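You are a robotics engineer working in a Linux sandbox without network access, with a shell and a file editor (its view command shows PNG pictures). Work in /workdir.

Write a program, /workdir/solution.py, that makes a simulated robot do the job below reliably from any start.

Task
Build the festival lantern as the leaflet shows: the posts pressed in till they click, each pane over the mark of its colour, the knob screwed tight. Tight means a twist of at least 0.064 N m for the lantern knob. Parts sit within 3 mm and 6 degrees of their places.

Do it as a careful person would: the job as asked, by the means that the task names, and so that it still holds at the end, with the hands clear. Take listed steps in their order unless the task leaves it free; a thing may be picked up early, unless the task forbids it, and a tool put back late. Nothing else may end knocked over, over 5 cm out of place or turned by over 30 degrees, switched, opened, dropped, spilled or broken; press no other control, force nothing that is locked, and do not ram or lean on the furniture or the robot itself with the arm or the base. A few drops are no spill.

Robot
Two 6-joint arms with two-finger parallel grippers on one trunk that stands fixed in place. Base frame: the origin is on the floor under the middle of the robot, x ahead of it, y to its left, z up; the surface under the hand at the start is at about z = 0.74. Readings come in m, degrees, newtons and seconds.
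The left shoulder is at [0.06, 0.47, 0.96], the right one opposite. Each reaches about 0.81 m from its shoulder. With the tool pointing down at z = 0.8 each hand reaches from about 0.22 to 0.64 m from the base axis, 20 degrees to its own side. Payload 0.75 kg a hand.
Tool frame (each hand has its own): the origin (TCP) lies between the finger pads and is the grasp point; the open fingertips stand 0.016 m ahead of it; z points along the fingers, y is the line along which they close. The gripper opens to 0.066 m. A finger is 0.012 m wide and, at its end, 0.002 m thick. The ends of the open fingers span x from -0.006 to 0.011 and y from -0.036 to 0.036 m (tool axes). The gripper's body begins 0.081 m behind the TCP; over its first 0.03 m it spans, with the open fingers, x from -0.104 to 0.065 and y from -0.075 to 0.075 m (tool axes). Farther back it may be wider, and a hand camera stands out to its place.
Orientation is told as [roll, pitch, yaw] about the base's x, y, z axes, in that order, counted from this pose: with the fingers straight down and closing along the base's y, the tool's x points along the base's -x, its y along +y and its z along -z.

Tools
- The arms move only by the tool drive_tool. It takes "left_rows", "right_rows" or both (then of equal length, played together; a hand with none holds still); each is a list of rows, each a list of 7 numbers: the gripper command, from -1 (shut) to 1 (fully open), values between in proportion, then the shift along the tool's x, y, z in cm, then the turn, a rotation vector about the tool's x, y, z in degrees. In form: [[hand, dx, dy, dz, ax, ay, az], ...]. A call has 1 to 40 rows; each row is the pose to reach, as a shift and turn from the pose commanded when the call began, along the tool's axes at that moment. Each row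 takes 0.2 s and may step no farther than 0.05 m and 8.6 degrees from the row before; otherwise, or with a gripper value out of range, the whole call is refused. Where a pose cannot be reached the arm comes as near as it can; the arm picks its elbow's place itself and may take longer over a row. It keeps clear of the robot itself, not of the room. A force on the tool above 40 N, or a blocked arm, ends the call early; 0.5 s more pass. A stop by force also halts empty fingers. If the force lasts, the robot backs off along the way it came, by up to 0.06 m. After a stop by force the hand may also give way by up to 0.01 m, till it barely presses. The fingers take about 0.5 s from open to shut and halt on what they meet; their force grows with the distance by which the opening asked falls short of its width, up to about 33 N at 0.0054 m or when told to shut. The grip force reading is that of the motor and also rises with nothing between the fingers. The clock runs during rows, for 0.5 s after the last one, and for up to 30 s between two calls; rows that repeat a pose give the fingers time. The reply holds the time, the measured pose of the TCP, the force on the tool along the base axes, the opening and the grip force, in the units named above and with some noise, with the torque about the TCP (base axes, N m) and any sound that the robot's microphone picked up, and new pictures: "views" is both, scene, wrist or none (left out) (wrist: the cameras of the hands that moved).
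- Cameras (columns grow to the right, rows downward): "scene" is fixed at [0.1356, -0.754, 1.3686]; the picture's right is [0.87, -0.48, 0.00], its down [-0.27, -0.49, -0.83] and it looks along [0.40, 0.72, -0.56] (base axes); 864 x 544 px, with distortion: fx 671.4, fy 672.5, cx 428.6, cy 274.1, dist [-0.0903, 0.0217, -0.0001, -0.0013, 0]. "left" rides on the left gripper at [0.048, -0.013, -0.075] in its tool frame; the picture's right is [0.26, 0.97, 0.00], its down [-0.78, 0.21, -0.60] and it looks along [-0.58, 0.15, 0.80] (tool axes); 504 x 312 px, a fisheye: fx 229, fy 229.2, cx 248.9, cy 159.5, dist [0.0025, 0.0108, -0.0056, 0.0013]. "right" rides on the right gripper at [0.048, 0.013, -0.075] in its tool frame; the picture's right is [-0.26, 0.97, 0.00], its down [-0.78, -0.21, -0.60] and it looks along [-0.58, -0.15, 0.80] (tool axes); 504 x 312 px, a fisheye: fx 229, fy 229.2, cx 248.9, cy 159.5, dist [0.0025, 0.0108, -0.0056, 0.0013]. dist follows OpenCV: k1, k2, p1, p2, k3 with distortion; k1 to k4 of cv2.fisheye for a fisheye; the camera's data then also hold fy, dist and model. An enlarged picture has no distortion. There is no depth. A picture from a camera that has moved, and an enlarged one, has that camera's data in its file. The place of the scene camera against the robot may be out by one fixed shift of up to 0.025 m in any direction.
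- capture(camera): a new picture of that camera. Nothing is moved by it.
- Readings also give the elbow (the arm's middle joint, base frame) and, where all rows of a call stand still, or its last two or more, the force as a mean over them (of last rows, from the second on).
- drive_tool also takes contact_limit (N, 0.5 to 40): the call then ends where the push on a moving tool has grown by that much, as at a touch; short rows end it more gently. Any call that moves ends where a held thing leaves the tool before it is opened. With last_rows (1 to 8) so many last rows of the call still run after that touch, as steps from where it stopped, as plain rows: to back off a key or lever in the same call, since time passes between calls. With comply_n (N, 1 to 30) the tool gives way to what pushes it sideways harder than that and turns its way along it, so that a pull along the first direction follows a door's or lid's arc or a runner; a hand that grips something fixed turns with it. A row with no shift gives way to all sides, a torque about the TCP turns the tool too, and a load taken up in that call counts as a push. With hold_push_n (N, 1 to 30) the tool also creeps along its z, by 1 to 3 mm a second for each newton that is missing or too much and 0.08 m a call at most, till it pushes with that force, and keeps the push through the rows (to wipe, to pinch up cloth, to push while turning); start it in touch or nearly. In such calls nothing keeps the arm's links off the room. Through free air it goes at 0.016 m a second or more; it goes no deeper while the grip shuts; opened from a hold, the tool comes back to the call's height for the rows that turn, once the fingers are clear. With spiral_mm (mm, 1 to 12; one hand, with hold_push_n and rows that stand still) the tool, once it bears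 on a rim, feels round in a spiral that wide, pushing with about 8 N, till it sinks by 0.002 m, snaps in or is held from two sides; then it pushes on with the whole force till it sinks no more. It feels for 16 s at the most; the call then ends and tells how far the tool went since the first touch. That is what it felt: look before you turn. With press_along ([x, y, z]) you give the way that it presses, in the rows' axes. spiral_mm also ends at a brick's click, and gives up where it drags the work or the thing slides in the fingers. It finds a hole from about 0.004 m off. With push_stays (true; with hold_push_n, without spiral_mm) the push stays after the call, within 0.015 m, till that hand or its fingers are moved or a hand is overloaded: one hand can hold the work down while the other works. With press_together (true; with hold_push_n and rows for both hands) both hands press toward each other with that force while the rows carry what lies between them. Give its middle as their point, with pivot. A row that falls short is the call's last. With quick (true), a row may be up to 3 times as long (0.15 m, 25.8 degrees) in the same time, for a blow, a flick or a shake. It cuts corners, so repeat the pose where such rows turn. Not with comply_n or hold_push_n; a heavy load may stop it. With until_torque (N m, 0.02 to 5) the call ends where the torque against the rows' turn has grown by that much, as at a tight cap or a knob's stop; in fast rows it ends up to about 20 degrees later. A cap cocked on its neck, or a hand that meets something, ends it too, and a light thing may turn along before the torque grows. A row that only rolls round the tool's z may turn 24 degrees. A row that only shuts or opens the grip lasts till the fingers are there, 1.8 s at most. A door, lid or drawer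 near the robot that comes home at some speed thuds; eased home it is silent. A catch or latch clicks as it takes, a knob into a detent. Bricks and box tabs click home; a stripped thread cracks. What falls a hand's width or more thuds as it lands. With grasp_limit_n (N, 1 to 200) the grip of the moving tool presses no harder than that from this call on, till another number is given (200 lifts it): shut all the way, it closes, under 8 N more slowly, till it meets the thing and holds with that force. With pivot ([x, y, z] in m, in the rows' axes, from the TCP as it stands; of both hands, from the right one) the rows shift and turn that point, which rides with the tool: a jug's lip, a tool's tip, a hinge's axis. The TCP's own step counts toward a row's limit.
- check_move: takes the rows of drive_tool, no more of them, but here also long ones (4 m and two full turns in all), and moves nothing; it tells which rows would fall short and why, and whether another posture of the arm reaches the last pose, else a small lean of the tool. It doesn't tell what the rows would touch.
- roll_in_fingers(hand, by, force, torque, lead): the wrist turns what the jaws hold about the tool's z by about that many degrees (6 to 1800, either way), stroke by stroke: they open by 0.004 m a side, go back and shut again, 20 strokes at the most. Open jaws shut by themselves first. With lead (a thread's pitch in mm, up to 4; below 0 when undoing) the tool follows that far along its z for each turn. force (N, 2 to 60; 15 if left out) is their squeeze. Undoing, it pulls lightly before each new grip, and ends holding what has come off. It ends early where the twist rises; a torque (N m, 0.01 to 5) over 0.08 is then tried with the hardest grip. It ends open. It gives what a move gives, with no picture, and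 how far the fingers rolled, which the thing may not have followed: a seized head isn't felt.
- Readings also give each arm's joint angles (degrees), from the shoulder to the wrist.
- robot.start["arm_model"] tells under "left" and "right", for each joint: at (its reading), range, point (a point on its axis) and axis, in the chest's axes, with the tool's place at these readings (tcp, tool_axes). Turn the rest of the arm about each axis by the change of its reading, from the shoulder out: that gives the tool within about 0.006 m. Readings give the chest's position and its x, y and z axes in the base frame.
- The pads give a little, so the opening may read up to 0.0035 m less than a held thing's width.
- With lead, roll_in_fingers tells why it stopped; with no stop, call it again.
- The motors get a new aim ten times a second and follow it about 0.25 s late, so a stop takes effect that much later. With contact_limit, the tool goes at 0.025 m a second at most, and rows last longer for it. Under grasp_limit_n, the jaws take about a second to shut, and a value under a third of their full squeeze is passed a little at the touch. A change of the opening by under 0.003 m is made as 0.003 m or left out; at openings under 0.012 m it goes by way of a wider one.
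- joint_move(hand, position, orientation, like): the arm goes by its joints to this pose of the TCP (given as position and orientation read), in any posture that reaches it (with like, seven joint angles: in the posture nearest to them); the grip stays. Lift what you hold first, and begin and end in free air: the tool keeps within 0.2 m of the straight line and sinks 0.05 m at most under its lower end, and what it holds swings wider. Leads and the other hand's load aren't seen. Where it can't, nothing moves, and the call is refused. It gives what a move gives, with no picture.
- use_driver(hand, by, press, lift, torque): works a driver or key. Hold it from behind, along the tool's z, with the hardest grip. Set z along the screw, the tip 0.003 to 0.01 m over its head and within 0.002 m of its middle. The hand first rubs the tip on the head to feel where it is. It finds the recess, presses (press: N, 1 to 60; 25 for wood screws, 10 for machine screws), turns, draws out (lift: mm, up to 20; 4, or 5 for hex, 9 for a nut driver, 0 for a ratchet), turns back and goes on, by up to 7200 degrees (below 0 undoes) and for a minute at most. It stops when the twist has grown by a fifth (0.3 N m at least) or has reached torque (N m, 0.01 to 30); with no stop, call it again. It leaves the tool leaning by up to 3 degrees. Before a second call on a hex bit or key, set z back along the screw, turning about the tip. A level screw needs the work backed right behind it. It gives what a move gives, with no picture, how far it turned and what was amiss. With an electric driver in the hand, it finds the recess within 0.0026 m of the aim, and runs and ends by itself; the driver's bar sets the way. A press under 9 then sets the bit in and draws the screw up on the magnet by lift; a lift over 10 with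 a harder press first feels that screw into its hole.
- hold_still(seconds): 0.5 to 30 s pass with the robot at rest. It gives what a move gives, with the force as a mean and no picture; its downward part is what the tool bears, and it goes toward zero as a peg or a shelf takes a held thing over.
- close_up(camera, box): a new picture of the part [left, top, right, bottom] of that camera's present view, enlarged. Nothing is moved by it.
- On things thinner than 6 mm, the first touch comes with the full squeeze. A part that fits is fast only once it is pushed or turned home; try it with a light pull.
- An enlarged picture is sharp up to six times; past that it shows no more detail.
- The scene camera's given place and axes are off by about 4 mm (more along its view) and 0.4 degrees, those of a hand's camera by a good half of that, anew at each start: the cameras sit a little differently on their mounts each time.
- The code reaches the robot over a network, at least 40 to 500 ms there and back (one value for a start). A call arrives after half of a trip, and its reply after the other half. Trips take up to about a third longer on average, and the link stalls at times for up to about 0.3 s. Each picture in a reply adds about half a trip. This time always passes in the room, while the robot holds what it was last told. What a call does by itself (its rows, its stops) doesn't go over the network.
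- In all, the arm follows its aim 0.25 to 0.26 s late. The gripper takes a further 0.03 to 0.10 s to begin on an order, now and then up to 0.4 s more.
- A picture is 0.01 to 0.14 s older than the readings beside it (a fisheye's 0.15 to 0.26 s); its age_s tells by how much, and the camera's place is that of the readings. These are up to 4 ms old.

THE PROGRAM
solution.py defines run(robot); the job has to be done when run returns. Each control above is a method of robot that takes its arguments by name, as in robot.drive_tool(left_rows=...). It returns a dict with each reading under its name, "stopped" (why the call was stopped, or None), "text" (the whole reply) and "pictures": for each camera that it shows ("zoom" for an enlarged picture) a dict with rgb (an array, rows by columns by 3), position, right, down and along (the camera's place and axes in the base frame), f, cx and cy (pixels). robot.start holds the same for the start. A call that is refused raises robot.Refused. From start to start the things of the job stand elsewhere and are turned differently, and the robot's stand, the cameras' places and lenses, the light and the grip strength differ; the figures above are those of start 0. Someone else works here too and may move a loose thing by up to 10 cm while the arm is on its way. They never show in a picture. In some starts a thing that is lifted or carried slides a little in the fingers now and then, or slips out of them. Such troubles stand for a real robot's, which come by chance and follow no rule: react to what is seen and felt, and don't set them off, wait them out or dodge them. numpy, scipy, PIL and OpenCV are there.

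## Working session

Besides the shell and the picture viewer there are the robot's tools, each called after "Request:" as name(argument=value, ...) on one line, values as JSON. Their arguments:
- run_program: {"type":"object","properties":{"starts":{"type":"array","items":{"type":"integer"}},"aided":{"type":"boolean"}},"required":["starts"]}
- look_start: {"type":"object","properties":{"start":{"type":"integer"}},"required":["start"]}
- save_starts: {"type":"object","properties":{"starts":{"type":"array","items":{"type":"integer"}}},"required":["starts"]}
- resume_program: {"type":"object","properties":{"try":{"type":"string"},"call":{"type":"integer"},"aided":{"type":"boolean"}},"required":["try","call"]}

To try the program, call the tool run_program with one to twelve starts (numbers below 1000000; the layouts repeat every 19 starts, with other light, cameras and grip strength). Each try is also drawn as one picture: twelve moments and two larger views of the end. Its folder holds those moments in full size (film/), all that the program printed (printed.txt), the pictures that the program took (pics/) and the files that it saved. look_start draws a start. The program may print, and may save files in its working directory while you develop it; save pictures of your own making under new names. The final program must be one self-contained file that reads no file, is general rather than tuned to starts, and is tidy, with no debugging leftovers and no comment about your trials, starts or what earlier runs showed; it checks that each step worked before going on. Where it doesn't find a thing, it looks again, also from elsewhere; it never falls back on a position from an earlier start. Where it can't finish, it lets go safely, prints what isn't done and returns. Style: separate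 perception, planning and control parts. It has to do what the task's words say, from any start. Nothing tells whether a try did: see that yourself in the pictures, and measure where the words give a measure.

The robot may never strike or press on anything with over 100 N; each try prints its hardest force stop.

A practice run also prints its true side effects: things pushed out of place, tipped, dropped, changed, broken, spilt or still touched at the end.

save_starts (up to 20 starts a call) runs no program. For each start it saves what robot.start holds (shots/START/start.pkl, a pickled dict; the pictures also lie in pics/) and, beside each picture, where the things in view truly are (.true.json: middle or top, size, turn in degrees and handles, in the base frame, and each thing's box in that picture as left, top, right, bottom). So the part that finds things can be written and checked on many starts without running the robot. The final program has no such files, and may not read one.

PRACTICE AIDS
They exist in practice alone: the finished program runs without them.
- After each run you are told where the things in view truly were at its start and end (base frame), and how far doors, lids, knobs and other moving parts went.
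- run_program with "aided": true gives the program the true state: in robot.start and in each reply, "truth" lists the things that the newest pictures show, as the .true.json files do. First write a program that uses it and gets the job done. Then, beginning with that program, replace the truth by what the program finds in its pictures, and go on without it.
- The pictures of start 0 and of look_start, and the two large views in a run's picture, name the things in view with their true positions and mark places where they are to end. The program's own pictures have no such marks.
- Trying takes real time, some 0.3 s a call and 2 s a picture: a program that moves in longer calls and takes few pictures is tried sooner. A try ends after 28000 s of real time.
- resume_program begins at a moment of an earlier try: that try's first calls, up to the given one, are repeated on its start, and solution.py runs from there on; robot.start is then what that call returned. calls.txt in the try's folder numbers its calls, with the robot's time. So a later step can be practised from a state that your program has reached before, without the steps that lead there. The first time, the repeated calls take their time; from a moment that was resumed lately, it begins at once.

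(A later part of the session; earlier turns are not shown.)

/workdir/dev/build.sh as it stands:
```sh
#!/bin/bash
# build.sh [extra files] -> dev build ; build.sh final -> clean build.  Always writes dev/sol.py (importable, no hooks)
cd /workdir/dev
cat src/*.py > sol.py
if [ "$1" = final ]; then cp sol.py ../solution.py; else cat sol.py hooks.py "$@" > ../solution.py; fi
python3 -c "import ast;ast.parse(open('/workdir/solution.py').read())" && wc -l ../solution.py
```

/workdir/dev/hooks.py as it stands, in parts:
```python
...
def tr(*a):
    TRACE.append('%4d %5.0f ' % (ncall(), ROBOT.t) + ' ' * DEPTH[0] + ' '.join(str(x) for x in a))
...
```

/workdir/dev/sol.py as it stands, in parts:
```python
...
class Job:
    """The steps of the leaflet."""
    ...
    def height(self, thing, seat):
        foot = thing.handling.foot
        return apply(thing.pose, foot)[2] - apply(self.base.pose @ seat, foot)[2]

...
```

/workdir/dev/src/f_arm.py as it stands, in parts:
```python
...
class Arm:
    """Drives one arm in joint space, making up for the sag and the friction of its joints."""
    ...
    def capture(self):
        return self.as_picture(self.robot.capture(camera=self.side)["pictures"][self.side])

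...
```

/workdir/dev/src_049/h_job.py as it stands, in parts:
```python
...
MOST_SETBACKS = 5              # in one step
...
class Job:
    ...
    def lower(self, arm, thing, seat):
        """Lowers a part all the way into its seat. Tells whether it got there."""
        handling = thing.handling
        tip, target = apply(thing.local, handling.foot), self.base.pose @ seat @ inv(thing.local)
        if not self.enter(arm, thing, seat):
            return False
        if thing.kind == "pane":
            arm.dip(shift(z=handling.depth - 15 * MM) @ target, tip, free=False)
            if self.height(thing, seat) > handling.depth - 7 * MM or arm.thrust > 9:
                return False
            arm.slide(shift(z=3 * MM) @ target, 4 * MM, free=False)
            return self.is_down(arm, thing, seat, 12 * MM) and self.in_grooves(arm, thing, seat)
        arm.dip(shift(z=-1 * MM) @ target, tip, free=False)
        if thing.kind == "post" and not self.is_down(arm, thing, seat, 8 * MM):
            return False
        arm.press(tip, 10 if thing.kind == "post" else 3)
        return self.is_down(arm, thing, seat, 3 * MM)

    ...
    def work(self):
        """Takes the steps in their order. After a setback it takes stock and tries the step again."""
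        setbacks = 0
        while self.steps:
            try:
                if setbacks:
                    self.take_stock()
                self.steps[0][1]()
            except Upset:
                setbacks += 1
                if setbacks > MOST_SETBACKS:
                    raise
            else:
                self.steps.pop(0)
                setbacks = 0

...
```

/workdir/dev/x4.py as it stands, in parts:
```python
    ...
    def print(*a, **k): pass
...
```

```bash
cd /workdir; cat > dev/x_candle.py <<'E'

def _where(job):
    truth = job.robot.capture(camera='scene')['truth']; at = {}
    things = truth if isinstance(truth, list) else sum(truth.values(), [])
    truth = job.robot.capture(camera='right')['truth']
    things = things + (truth if isinstance(truth, list) else sum(truth.values(), []))
    for t in things:
        for k in ('base', 'candle'):
            if k in t['name'] and 'centre' in t:
                at[k] = np.array(t['centre']) * 1e3
                if k == 'candle': tr('TRUE', t)
    return (at['candle'] - at['base'] - (0, 0, 32)).round(1).tolist() if len(at) == 2 else None
def prepare(job):
    job.steps = job.steps[:3]
    press = Arm.press
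    def more(self, tip, force):
        out = ['0:%s' % _where(job)]
        for f in (force, 9, 16, 24):
            press(self, tip, f)
            out.append('%d:%s h%.1f' % (f, _where(job), job.height(job.candle, job.seat) * 1e3))
        open('candle.txt', 'a').write(' '.join(out) + '\n')
    Arm.press = more
    check = Job.check_seated
    def after(self, arm, thing, seat):
        check(self, arm, thing, seat); open('candle.txt', 'a').write('end %s\n' % _where(job))
    Job.check_seated = after
E
dev/build.sh x_candle.py
```

```text
2692 ../solution.py
```

Request:
run_program(starts=[235,239,154,340,341,342], aided=true)

```text
start 235: the program ran to its end; ended at 226 s after 122 calls; force stops 0; side effects: none; picture: runs/050_start235/film.png
truly, at the start (base frame, m): lantern base middle [0.289, -0.085, 0.751], turned -21.0 degrees; electric candle middle [0.541, -0.349, 0.769], turned -47.0 degrees; pink lantern pane middle [0.363, 0.277, 0.796], turned -92.0 degrees; orange lantern pane middle [0.225, 0.282, 0.796], turned -92.0 degrees; teal lantern pane middle [0.408, 0.275, 0.796], turned -92.0 degrees; pink lantern pane middle [0.454, 0.273, 0.796], turned -92.0 degrees; orange lantern pane middle [0.317, 0.278, 0.796], turned -92.0 degrees; teal lantern pane middle [0.271, 0.28, 0.796], turned -92.0 degrees; lantern crown ring middle [0.262, -0.34, 0.757], turned -90.0 degrees; lantern dome middle [0.398, -0.34, 0.776], turned -90.0 degrees; lantern post middle [0.22, 0.162, 0.81], turned -92.0 degrees; lantern post middle [0.266, 0.16, 0.81], turned -92.0 degrees; lantern post middle [0.312, 0.159, 0.81], turned -92.0 degrees; lantern post middle [0.358, 0.157, 0.81], turned -92.0 degrees; lantern post middle [0.404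, 0.155, 0.81], turned -92.0 degrees; lantern post middle [0.45, 0.153, 0.81], turned -92.0 degrees
truly, at the end (base frame, m): lantern base middle [0.292, -0.021, 0.751], turned 24.0 degrees; electric candle middle [0.292, -0.022, 0.783], turned -1.0 degrees; pink lantern pane middle [0.363, 0.277, 0.796], turned -92.0 degrees; orange lantern pane middle [0.225, 0.282, 0.796], turned -92.0 degrees; teal lantern pane middle [0.408, 0.275, 0.796], turned -92.0 degrees; pink lantern pane middle [0.454, 0.273, 0.796], turned -92.0 degrees; orange lantern pane middle [0.317, 0.278, 0.796], turned -92.0 degrees; teal lantern pane middle [0.271, 0.28, 0.796], turned -92.0 degrees; lantern crown ring middle [0.262, -0.34, 0.757], turned -90.0 degrees; lantern dome middle [0.398, -0.34, 0.776], turned -90.0 degrees; lantern post middle [0.22, 0.162, 0.81], turned -92.0 degrees; lantern post middle [0.266, 0.16, 0.81], turned -92.0 degrees; lantern post middle [0.312, 0.159, 0.81], turned -92.0 degrees; lantern post middle [0.358, 0.157, 0.81], turned -92.0 degrees; lantern post middle [0.404, 0.155, 0.81], turned -92.0 degrees; lantern post middle [0.45, 0.153, 0.81], turned -92.0 degrees
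The lantern is built and its knob is tight.
left to do 0 []
real 259 s pics 40 cpu 33

start 239: the program ran to its end; ended at 182 s after 107 calls; force stops 0; side effects: none; picture: runs/050_start239/film.png
truly, at the start (base frame, m): lantern base middle [0.378, -0.059, 0.751], turned -171.0 degrees; electric candle middle [0.455, -0.252, 0.773], turned -90.0 degrees; pink lantern pane middle [0.386, 0.272, 0.796], turned -82.0 degrees; orange lantern pane middle [0.25, 0.253, 0.796], turned -82.0 degrees; teal lantern pane middle [0.432, 0.278, 0.796], turned -82.0 degrees; pink lantern pane middle [0.478, 0.284, 0.796], turned -82.0 degrees; orange lantern pane middle [0.341, 0.265, 0.796], turned -82.0 degrees; teal lantern pane middle [0.295, 0.259, 0.796], turned -82.0 degrees; lantern crown ring middle [0.312, -0.34, 0.757], turned -90.0 degrees; lantern dome middle [0.448, -0.34, 0.776], turned -90.0 degrees; lantern post middle [0.266, 0.134, 0.81], turned -82.0 degrees; lantern post middle [0.311, 0.14, 0.81], turned -82.0 degrees; lantern post middle [0.357, 0.147, 0.81], turned -82.0 degrees; lantern post middle [0.402, 0.153, 0.81], turned -82.0 degrees; lantern post middle [0.448, 0.159, 0.81], turned -82.0 degrees; lantern post middle [0.494, 0.165, 0.81], turned -82.0 degrees
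truly, at the end (base frame, m): lantern base middle [0.316, -0.016, 0.751], turned -154.0 degrees; electric candle middle [0.316, -0.017, 0.783], turned -84.0 degrees; pink lantern pane middle [0.386, 0.272, 0.796], turned -82.0 degrees; orange lantern pane middle [0.25, 0.253, 0.796], turned -82.0 degrees; teal lantern pane middle [0.432, 0.278, 0.796], turned -82.0 degrees; pink lantern pane middle [0.478, 0.284, 0.796], turned -82.0 degrees; orange lantern pane middle [0.341, 0.265, 0.796], turned -82.0 degrees; teal lantern pane middle [0.295, 0.259, 0.796], turned -82.0 degrees; lantern crown ring middle [0.312, -0.34, 0.757], turned -90.0 degrees; lantern dome middle [0.448, -0.34, 0.776], turned -90.0 degrees; lantern post middle [0.266, 0.134, 0.81], turned -82.0 degrees; lantern post middle [0.311, 0.14, 0.81], turned -82.0 degrees; lantern post middle [0.357, 0.147, 0.81], turned -82.0 degrees; lantern post middle [0.402, 0.153, 0.81], turned -82.0 degrees; lantern post middle [0.448, 0.159, 0.81], turned -82.0 degrees; lantern post middle [0.494, 0.165, 0.81], turned -82.0 degrees
The lantern is built and its knob is tight.
left to do 0 []
real 229 s pics 39 cpu 35

start 154: the program ran to its end; ended at 240 s after 139 calls; force stops 0; side effects: none; picture: runs/050_start154/film.png
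truly, at the start (base frame, m): lantern base middle [0.372, -0.033, 0.751], turned -175.0 degrees; electric candle middle [0.586, -0.356, 0.769], turned -114.0 degrees; pink lantern pane middle [0.401, 0.279, 0.796], turned -85.0 degrees; orange lantern pane middle [0.263, 0.266, 0.796], turned -85.0 degrees; teal lantern pane middle [0.446, 0.284, 0.796], turned -85.0 degrees; pink lantern pane middle [0.492, 0.288, 0.796], turned -85.0 degrees; orange lantern pane middle [0.355, 0.275, 0.796], turned -85.0 degrees; teal lantern pane middle [0.309, 0.271, 0.796], turned -85.0 degrees; lantern crown ring middle [0.312, -0.34, 0.757], turned -90.0 degrees; lantern dome middle [0.448, -0.34, 0.776], turned -90.0 degrees; lantern post middle [0.274, 0.147, 0.81], turned -85.0 degrees; lantern post middle [0.32, 0.151, 0.81], turned -85.0 degrees; lantern post middle [0.366, 0.156, 0.81], turned -85.0 degrees; lantern post middle [0.412, 0.16, 0.81], turned -85.0 degrees; lantern post middle [0.458, 0.164, 0.81], turned -85.0 degrees; lantern post middle [0.503, 0.169, 0.81], turned -85.0 degrees
truly, at the end (base frame, m): lantern base middle [0.321, -0.019, 0.751], turned -155.0 degrees; electric candle middle [0.321, -0.019, 0.783], turned -72.0 degrees; pink lantern pane middle [0.401, 0.279, 0.796], turned -85.0 degrees; orange lantern pane middle [0.263, 0.266, 0.796], turned -85.0 degrees; teal lantern pane middle [0.446, 0.284, 0.796], turned -85.0 degrees; pink lantern pane middle [0.492, 0.288, 0.796], turned -85.0 degrees; orange lantern pane middle [0.355, 0.275, 0.796], turned -85.0 degrees; teal lantern pane middle [0.309, 0.271, 0.796], turned -85.0 degrees; lantern crown ring middle [0.312, -0.34, 0.757], turned -90.0 degrees; lantern dome middle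 [0.448, -0.34, 0.776], turned -90.0 degrees; lantern post middle [0.274, 0.147, 0.81], turned -85.0 degrees; lantern post middle [0.32, 0.151, 0.81], turned -85.0 degrees; lantern post middle [0.366, 0.156, 0.81], turned -85.0 degrees; lantern post middle [0.412, 0.16, 0.81], turned -85.0 degrees; lantern post middle [0.458, 0.164, 0.81], turned -85.0 degrees; lantern post middle [0.503, 0.169, 0.81], turned -85.0 degrees
The lantern is built and its knob is tight.
left to do 0 ['74:stopped in row 7 (right hand): the held thing left the tool; the commanded pose is now the measured one']
real 283 s pics 53 cpu 48

start 340: the program ran to its end; ended at 176 s after 109 calls; force stops 0; side effects: none; picture: runs/050_start340/film.png
truly, at the start (base frame, m): lantern base middle [0.355, -0.099, 0.751], turned 87.0 degrees; electric candle middle [0.397, -0.257, 0.773], turned -108.0 degrees; pink lantern pane middle [0.361, 0.26, 0.796], turned -95.0 degrees; orange lantern pane middle [0.224, 0.271, 0.796], turned -95.0 degrees; teal lantern pane middle [0.407, 0.256, 0.796], turned -95.0 degrees; pink lantern pane middle [0.453, 0.253, 0.796], turned -95.0 degrees; orange lantern pane middle [0.316, 0.264, 0.796], turned -95.0 degrees; teal lantern pane middle [0.27, 0.268, 0.796], turned -95.0 degrees; lantern crown ring middle [0.262, -0.34, 0.757], turned -90.0 degrees; lantern dome middle [0.41, -0.365, 0.777], turned 117.0 degrees; lantern post middle [0.214, 0.152, 0.81], turned -95.0 degrees; lantern post middle [0.26, 0.148, 0.81], turned -95.0 degrees; lantern post middle [0.306, 0.144, 0.81], turned -95.0 degrees; lantern post middle [0.352, 0.141, 0.81], turned -95.0 degrees; lantern post middle [0.397, 0.137, 0.81], turned -95.0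 degrees; lantern post middle [0.443, 0.133, 0.81], turned -95.0 degrees
truly, at the end (base frame, m): lantern base middle [0.319, -0.026, 0.751], turned 32.0 degrees; electric candle middle [0.319, -0.026, 0.783], turned -38.0 degrees; pink lantern pane middle [0.361, 0.26, 0.796], turned -95.0 degrees; orange lantern pane middle [0.224, 0.271, 0.796], turned -95.0 degrees; teal lantern pane middle [0.407, 0.256, 0.796], turned -95.0 degrees; pink lantern pane middle [0.453, 0.253, 0.796], turned -95.0 degrees; orange lantern pane middle [0.316, 0.264, 0.796], turned -95.0 degrees; teal lantern pane middle [0.27, 0.268, 0.796], turned -95.0 degrees; lantern crown ring middle [0.262, -0.34, 0.757], turned -90.0 degrees; lantern dome middle [0.41, -0.365, 0.777], turned 117.0 degrees; lantern post middle [0.214, 0.152, 0.81], turned -95.0 degrees; lantern post middle [0.26, 0.148, 0.81], turned -95.0 degrees; lantern post middle [0.306, 0.144, 0.81], turned -95.0 degrees; lantern post middle [0.352, 0.141, 0.81], turned -95.0 degrees; lantern post middle [0.397, 0.137, 0.81], turned -95.0 degrees; lantern post middle [0.443, 0.133, 0.81], turned -95.0 degrees
The lantern is built and its knob is tight.
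left to do 0 []
real 217 s pics 38 cpu 33

start 341: the program ran to its end; ended at 175 s after 112 calls; force stops 0; side effects: none; picture: runs/050_start341/film.png
truly, at the start (base frame, m): lantern base middle [0.366, -0.164, 0.751], turned -58.0 degrees; electric candle middle [0.58, -0.4, 0.769], turned 96.0 degrees; pink lantern pane middle [0.388, 0.165, 0.796], turned -90.0 degrees; orange lantern pane middle [0.25, 0.165, 0.796], turned -90.0 degrees; teal lantern pane middle [0.434, 0.165, 0.796], turned -90.0 degrees; pink lantern pane middle [0.48, 0.165, 0.796], turned -90.0 degrees; orange lantern pane middle [0.342, 0.165, 0.796], turned -90.0 degrees; teal lantern pane middle [0.296, 0.165, 0.796], turned -90.0 degrees; lantern crown ring middle [0.312, -0.44, 0.757], turned -90.0 degrees; lantern dome middle [0.448, -0.44, 0.776], turned -90.0 degrees; lantern post middle [0.25, 0.045, 0.81], turned -90.0 degrees; lantern post middle [0.296, 0.045, 0.81], turned -90.0 degrees; lantern post middle [0.342, 0.045, 0.81], turned -90.0 degrees; lantern post middle [0.388, 0.045, 0.81], turned -90.0 degrees; lantern post middle [0.434, 0.045, 0.81], turned -90.0 degrees; lantern post middle [0.48, 0.045, 0.81], turned -90.0 degrees
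truly, at the end (base frame, m): lantern base middle [0.285, -0.093, 0.751], turned -127.0 degrees; electric candle middle [0.285, -0.093, 0.783], turned 170.0 degrees; pink lantern pane middle [0.388, 0.165, 0.796], turned -90.0 degrees; orange lantern pane middle [0.25, 0.165, 0.796], turned -90.0 degrees; teal lantern pane middle [0.434, 0.165, 0.796], turned -90.0 degrees; pink lantern pane middle [0.48, 0.165, 0.796], turned -90.0 degrees; orange lantern pane middle [0.342, 0.165, 0.796], turned -90.0 degrees; teal lantern pane middle [0.296, 0.165, 0.796], turned -90.0 degrees; lantern crown ring middle [0.312, -0.44, 0.757], turned -90.0 degrees; lantern dome middle [0.448, -0.44, 0.776], turned -90.0 degrees; lantern post middle [0.25, 0.045, 0.81], turned -90.0 degrees; lantern post middle [0.296, 0.045, 0.81], turned -90.0 degrees; lantern post middle [0.342, 0.045, 0.81], turned -90.0 degrees; lantern post middle [0.388, 0.045, 0.81], turned -90.0 degrees; lantern post middle [0.434, 0.045, 0.81], turned -90.0 degrees; lantern post middle [0.48, 0.045, 0.81], turned -90.0 degrees
The lantern is built and its knob is tight.
left to do 0 []
real 221 s pics 42 cpu 34

start 342: the program ran to its end; ended at 189 s after 114 calls; force stops 0; side effects: none; picture: runs/050_start342/film.png
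truly, at the start (base frame, m): lantern base middle [0.466, 0.046, 0.751], turned -140.0 degrees; electric candle middle [0.555, -0.152, 0.773], turned -90.0 degrees; pink lantern pane middle [0.514, 0.369, 0.796], turned -92.0 degrees; orange lantern pane middle [0.376, 0.373, 0.796], turned -92.0 degrees; teal lantern pane middle [0.56, 0.367, 0.796], turned -92.0 degrees; pink lantern pane middle [0.606, 0.366, 0.796], turned -92.0 degrees; orange lantern pane middle [0.468, 0.37, 0.796], turned -92.0 degrees; teal lantern pane middle [0.422, 0.371, 0.796], turned -92.0 degrees; lantern crown ring middle [0.412, -0.24, 0.757], turned -90.0 degrees; lantern dome middle [0.556, -0.291, 0.776], turned 67.0 degrees; lantern post middle [0.373, 0.253, 0.81], turned -92.0 degrees; lantern post middle [0.419, 0.251, 0.81], turned -92.0 degrees; lantern post middle [0.465, 0.25, 0.81], turned -92.0 degrees; lantern post middle [0.511, 0.249, 0.81], turned -92.0 degrees; lantern post middle [0.557, 0.247, 0.81], turned -92.0 degrees; lantern post middle [0.603, 0.246, 0.81], turned -92.0 degrees
truly, at the end (base frame, m): lantern base middle [0.343, -0.021, 0.751], turned -150.0 degrees; electric candle middle [0.342, -0.021, 0.783], turned -59.0 degrees; pink lantern pane middle [0.514, 0.369, 0.796], turned -92.0 degrees; orange lantern pane middle [0.376, 0.373, 0.796], turned -92.0 degrees; teal lantern pane middle [0.56, 0.367, 0.796], turned -92.0 degrees; pink lantern pane middle [0.606, 0.366, 0.796], turned -92.0 degrees; orange lantern pane middle [0.468, 0.37, 0.796], turned -92.0 degrees; teal lantern pane middle [0.422, 0.371, 0.796], turned -92.0 degrees; lantern crown ring middle [0.412, -0.24, 0.757], turned -90.0 degrees; lantern dome middle [0.556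, -0.291, 0.776], turned 67.0 degrees; lantern post middle [0.373, 0.253, 0.81], turned -92.0 degrees; lantern post middle [0.419, 0.251, 0.81], turned -92.0 degrees; lantern post middle [0.465, 0.25, 0.81], turned -92.0 degrees; lantern post middle [0.511, 0.249, 0.81], turned -92.0 degrees; lantern post middle [0.557, 0.247, 0.81], turned -92.0 degrees; lantern post middle [0.603, 0.246, 0.81], turned -92.0 degrees
The lantern is built and its knob is tight.
left to do 0 []
real 232 s pics 41 cpu 36
```

```bash
cd /workdir; cp dev/final_049.py solution.py; for d in runs/050_*; do echo $d; cat $d/candle.txt; done; grep -A45 "> lower" runs/050_start235/trace.txt | grep -v TRUE | cut -c1-170; grep TRUE runs/050_start235/trace.txt | head -2 | cut -c1-400
```

```text
runs/050_start154
0:[1.0, 1.0, 2.0] 3:[1.0, 1.0, 2.0] h2.2 9:[0.0, 0.0, 1.0] h0.7 16:[0.0, 0.0, 0.0] h0.3 24:[0.0, 0.0, 0.0] h0.4
end [0.0, 0.0, 0.0]
runs/050_start235
0:[1.0, 0.0, 1.0] 3:[1.0, 0.0, 1.0] h1.0 9:[0.0, -1.0, 0.0] h0.5 16:[0.0, -1.0, 0.0] h0.5 24:[0.0, -1.0, 0.0] h0.5
end [0.0, -1.0, 0.0]
runs/050_start239
0:[1.0, 0.0, 0.0] 3:[0.0, 0.0, 0.0] h1.1 9:[0.0, 0.0, 0.0] h0.7 16:[0.0, 0.0, 0.0] h0.7 24:[0.0, -1.0, 0.0] h0.8
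end [0.0, -1.0, 0.0]
runs/050_start340
0:[0.0, 1.0, 6.0] 3:[1.0, 2.0, 6.0] h6.5 9:[0.0, 0.0, 6.0] h6.3 16:[0.0, -1.0, 1.0] h1.0 24:[0.0, 0.0, 0.0] h0.7
end [0.0, 0.0, 0.0]
runs/050_start341
0:[1.0, 1.0, 0.0] 3:[1.0, 1.0, 0.0] h1.2 9:[1.0, 0.0, 0.0] h1.1 16:[1.0, 0.0, 0.0] h1.1 24:[0.0, 0.0, 0.0] h0.7
end [0.0, 0.0, 0.0]
runs/050_start342
0:[0.0, 1.0, 0.0] 3:[0.0, 1.0, 0.0] h1.0 9:[0.0, 1.0, 0.0] h0.9 16:[0.0, 1.0, 0.0] h0.7 24:[-1.0, 0.0, 0.0] h0.7
end [-1.0, 0.0, 0.0]
  93   193    > lower right candle
  93   193     > enter right candle
  96   197      settle miss 0.72 calls 3 wl -0.19 q [63. 34. 92. -4. 40. -4.]
  97   199      sink [-0.2 -0.2  1.3] F [-1.  -3.4  1.9]
  97   199      height 4.3
  97   199     < enter True
  98   201     creep 3 miss [ 0.5  0.6  2.8  0.2 -0.1 -0.2] F [-1.5 -1.5  4.4] op 36.4
 101   204      bear_down 3 at [301.1 -17.6 797.6] F [-0.2  1.5  2.6] op 36.4
 102   205     press clicks 0 calls 2
 104   205     height 1.0
 105   208      bear_down 9 at [300.9 -18.2 797.3] F [0.8 2.4 7.2] op 36.4
 106   209     press clicks 0 calls 2
 108   209     height 0.5
 109   212      bear_down 16 at [300.8 -18.4 797.4] F [ 2.9  4.9 12.4] op 36.4
 110   214     press clicks 0 calls 2
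 112   214     height 0.5
 113   217      bear_down 24 at [301.  -18.7 797.5] F [ 2.7  6.3 20.1] op 36.4
 114   218     press clicks 0 calls 2
 116   218     height 0.5
 116   218     > is_down right candle 0.0030
 116   218      height 0.5
 116   218      height 0.5
 116   218     < is_down True
 116   218    < lower True
 118   222    move_fingers op 62.3 f 0
 119   224    creep 8 miss [-0.4 -0.7  0.8  0.2  0.1 -0.3] F [ 0.7  0.1 -2.5] op 62.3
 119   224    > check_seated right candle
 120   224     fit#52 base pic 120 share 0.97 n 263 [-0.2  0.2 -0.1 -0.1  0.1  0. ] at [302.1 -19.3 761. ]
 120   224     > sits_right right candle
 120   224      fit#53 candle pic 120 share 0.87 n 55 [-0.2 -0.3  0.8  0.2 -0.2  0. ] at [301.9 -19.6 754.8]
 120   224     < sits_right True
 122   224 CKPT the candle
 100   201     TRUE {'name': 'electric candle', 'centre': [0.293, -0.021, 0.784], 'size': [0.038, 0.038, 0.058], 'yaw': -1.0, 'tilt': 0, 'foot_top_z': [0.755, 0.813]}
 100   201     TRUE {'name': 'electric candle', 'centre': [0.293, -0.021, 0.784], 'size': [0.038, 0.038, 0.058], 'yaw': -1.0, 'tilt': 0, 'foot_top_z': [0.755, 0.813]}
```

```bash
cd /workdir; grep -n "class Handling" -A22 dev/src/*.py | cut -d- -f3- | cut -c1-130; grep -n "^HANDLING" -A14 dev/src/*.py | cut -c1-160; sed -n 1,16p dev/src/h_job.py; grep -n "stopped" dev/src/f_arm.py | head -30
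```

```text
dev/src/e_world.py:177:class Handling:
    """How one kind of part is taken and put in. Lengths are given in millimetres.

    width is what the fingers close on and opening how far they open for it; angles are the turns that
    leave the part as it was; foot is its lowest point and depth how far that goes into the seat;
    lift frees it from where it stood, and watch is the height from which the seat shows past it.
    """

    def __init__(self, grips, width, opening, angles=(), depth=0, lift=0, watch=0, foot=0, spare_grips=()):
        self.grips, self.spare_grips, self.angles = grips, spare_grips, angles
        self.width, self.opening, self.depth = width * MM, opening * MM, depth * MM
        self.lift, self.watch, self.foot = lift * MM, watch * MM, UP * foot * MM


ROUND, SIXFOLD, TWOFOLD = range(0, 360, 20), range(0, 360, 60), (0, 180)
HANDLING = {
    "candle": Handling(grips_at((0, 0, 31), ROUND, (15, 25, 35)), 38, 62, ROUND, 6, 25, 25),
    "post": Handling(grips_at((0, 0, 82), range(30, 390, 60), (0, 12, 22, 32)), 17, 38, SIXFOLD, 13, 32, 15, foot=-13),
    "pane": Handling(turned([grips_at((tilt / 3, 0, 92), [0], [tilt])[0] for tilt in (0, 12, -12, 24, -24)], TWOFOLD),
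                     3, 24, TWOFOLD, 106, 30, 20),
    "ring": Handling(turned(grips_at((0, 54.8, 7), TWOFOLD, (0, 12, -12)), SIXFOLD), 29, 52, SIXFOLD, 10, 25, 20),
    "dome": Handling(grips_at((0, 0, 48), ROUND, (0, 12, 24, 34)), 23, 48, ROUND, 6, 25, 25),
    "knob": Handling(turned(grips_at((-PAD[0] / MM, 0, 9.5), [0], [0]), ROUND), 24, 44, ROUND, 5, 25, 42,
dev/src/e_world.py:192:HANDLING = {
dev/src/e_world.py-193-    "candle": Handling(grips_at((0, 0, 31), ROUND, (15, 25, 35)), 38, 62, ROUND, 6, 25, 25),
dev/src/e_world.py-194-    "post": Handling(grips_at((0, 0, 82), range(30, 390, 60), (0, 12, 22, 32)), 17, 38, SIXFOLD, 13, 32, 15, foot=-13),
dev/src/e_world.py-195-    "pane": Handling(turned([grips_at((tilt / 3, 0, 92), [0], [tilt])[0] for tilt in (0, 12, -12, 24, -24)], TWOFOLD),
dev/src/e_world.py-196-                     3, 24, TWOFOLD, 106, 30, 20),
dev/src/e_world.py-197-    "ring": Handling(turned(grips_at((0, 54.8, 7), TWOFOLD, (0, 12, -12)), SIXFOLD), 29, 52, SIXFOLD, 10, 25, 20),
dev/src/e_world.py-198-    "dome": Handling(grips_at((0, 0, 48), ROUND, (0, 12, 24, 34)), 23, 48, ROUND, 6, 25, 25),
dev/src/e_world.py-199-    "knob": Handling(turned(grips_at((-PAD[0] / MM, 0, 9.5), [0], [0]), ROUND), 24, 44, ROUND, 5, 25, 42,
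dev/src/e_world.py-200-                     spare_grips=[grip for z in (9.5, 15.5) for grip in grips_at((0, 0, z), ROUND, (0, 8, 16))]),
dev/src/e_world.py-201-    "base": Handling(turned(grips_at((0, 48.1, -2), TWOFOLD, (0, 15, -15)), SIXFOLD), 57, 66),
dev/src/e_world.py-202-}
dev/src/e_world.py-203-RIGHTING_LIFT = 40 * MM
dev/src/e_world.py-204-PIN_GRIPS = grips_at((0, 0, POST_BODY / MM - 1), range(30, 390, 60), (0, 12, 22), FINGERTIP)
dev/src/e_world.py-205-
dev/src/e_world.py-206-
# ======================================================================================
# The job
# ======================================================================================

MOST_SETBACKS = 5              # in one step
HOVER = 5 * MM
KNOB_TORQUE = 0.11
MOST_TURN = 100 * DEG          # by which the lantern is turned in one haul
PRESS_FORCES = (4, 9, 14, 19, 23, 27, 31)
CLICK_TRAVEL = 1 * MM          # by which a post sinks as it clicks
SLIDES = np.array([-15, -11, -7, -4, 5]) * MM                  # how a part may have slid in the fingers
# By how many millimetres and degrees a held part may be off, at the first look and at the second.
LEEWAYS = [((1.5, 0.7, 2), (1, 2, 2)), ((4, 1, 6), (2, 6, 4))]
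PANE_LEEWAYS = [((1.5, 0.4, 2), (0.3, 2, 0.5)), ((4, 0.4, 6), (0.3, 6, 0.5))]
# Where a seat is tried, one time after the other: away from the shoulder and to the side.
MISSES = np.array([(0, 0, 0), (-0.7, 0, 0), (1.3, 0, 0), (-2, 0, 0), (0, 1.5, 0), (0, -1.5, 0)]) * MM
65:        """Sends rows that end at these commanded joint angles. Returns why the arm was stopped, or None."""
70:        stopped = reply["stopped"] or next((text for name, text in reply.items() if "out of reach" in name), None)
71:        if stopped:
73:        return stopped
88:            stopped = self.play(rows, steps[len(rows) - 1])
89:            if stopped:
90:                raise Upset(stopped)
99:        """Turns the last joint alone to such an angle. Returns why the arm was stopped, or None."""
225:        stopped = self.roll(ROLL_END, 15 * DEG, until_torque=torque)
226:        if stopped and "torque" not in stopped:
227:            raise Upset(stopped)
229:        return bool(stopped)
```

```bash
cd /workdir; python3 - <<'E'
def sub(f,a,b):
    s=open(f).read(); assert s.count(a)==1,(a,s.count(a)); open(f,'w').write(s.replace(a,b))
f='dev/src/h_job.py'
sub(f,"PRESS_FORCES = (4, 9, 14, 19, 23, 27, 31)\n",
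 'SEATING_FORCES = {"candle": (3, 9, 16, 20), "post": (10,), "ring": (3,), "dome": (3,), "knob": (3,)}\nPRESS_FORCES = (4, 9, 14, 19, 23, 27, 31)\n')
sub(f,'''        arm.press(tip, 10 if thing.kind == "post" else 3)
''','''        for force in SEATING_FORCES[thing.kind]:
            arm.press(tip, force)
''')
sub(f,'''            except Upset:
                setbacks += 1
                if setbacks > MOST_SETBACKS:
                    raise
''','''            except Upset as upset:
                setbacks += 1
                if setbacks > MOST_SETBACKS:
                    raise
                print(f"Setback at {self.steps[0][0]}: {upset}. Trying again.")
''')
E
dev/build.sh final; diff dev/final_049.py solution.py; (cd dev; python3 unused.py); awk 'length>120' solution.py | wc -l; cp solution.py dev/final_051.py
```

```text
2539 ../solution.py
1975a1976
> SEATING_FORCES = {"candle": (3, 9, 16, 20), "post": (10,), "ring": (3,), "dome": (3,), "knob": (3,)}
2251c2252,2253
<         arm.press(tip, 10 if thing.kind == "post" else 3)
---
>         for force in SEATING_FORCES[thing.kind]:
>             arm.press(tip, force)
2491c2493
<             except Upset:
---
>             except Upset as upset:
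2494a2497
>                 print(f"Setback at {self.steps[0][0]}: {upset}. Trying again.")
never read: ['run']
0
```

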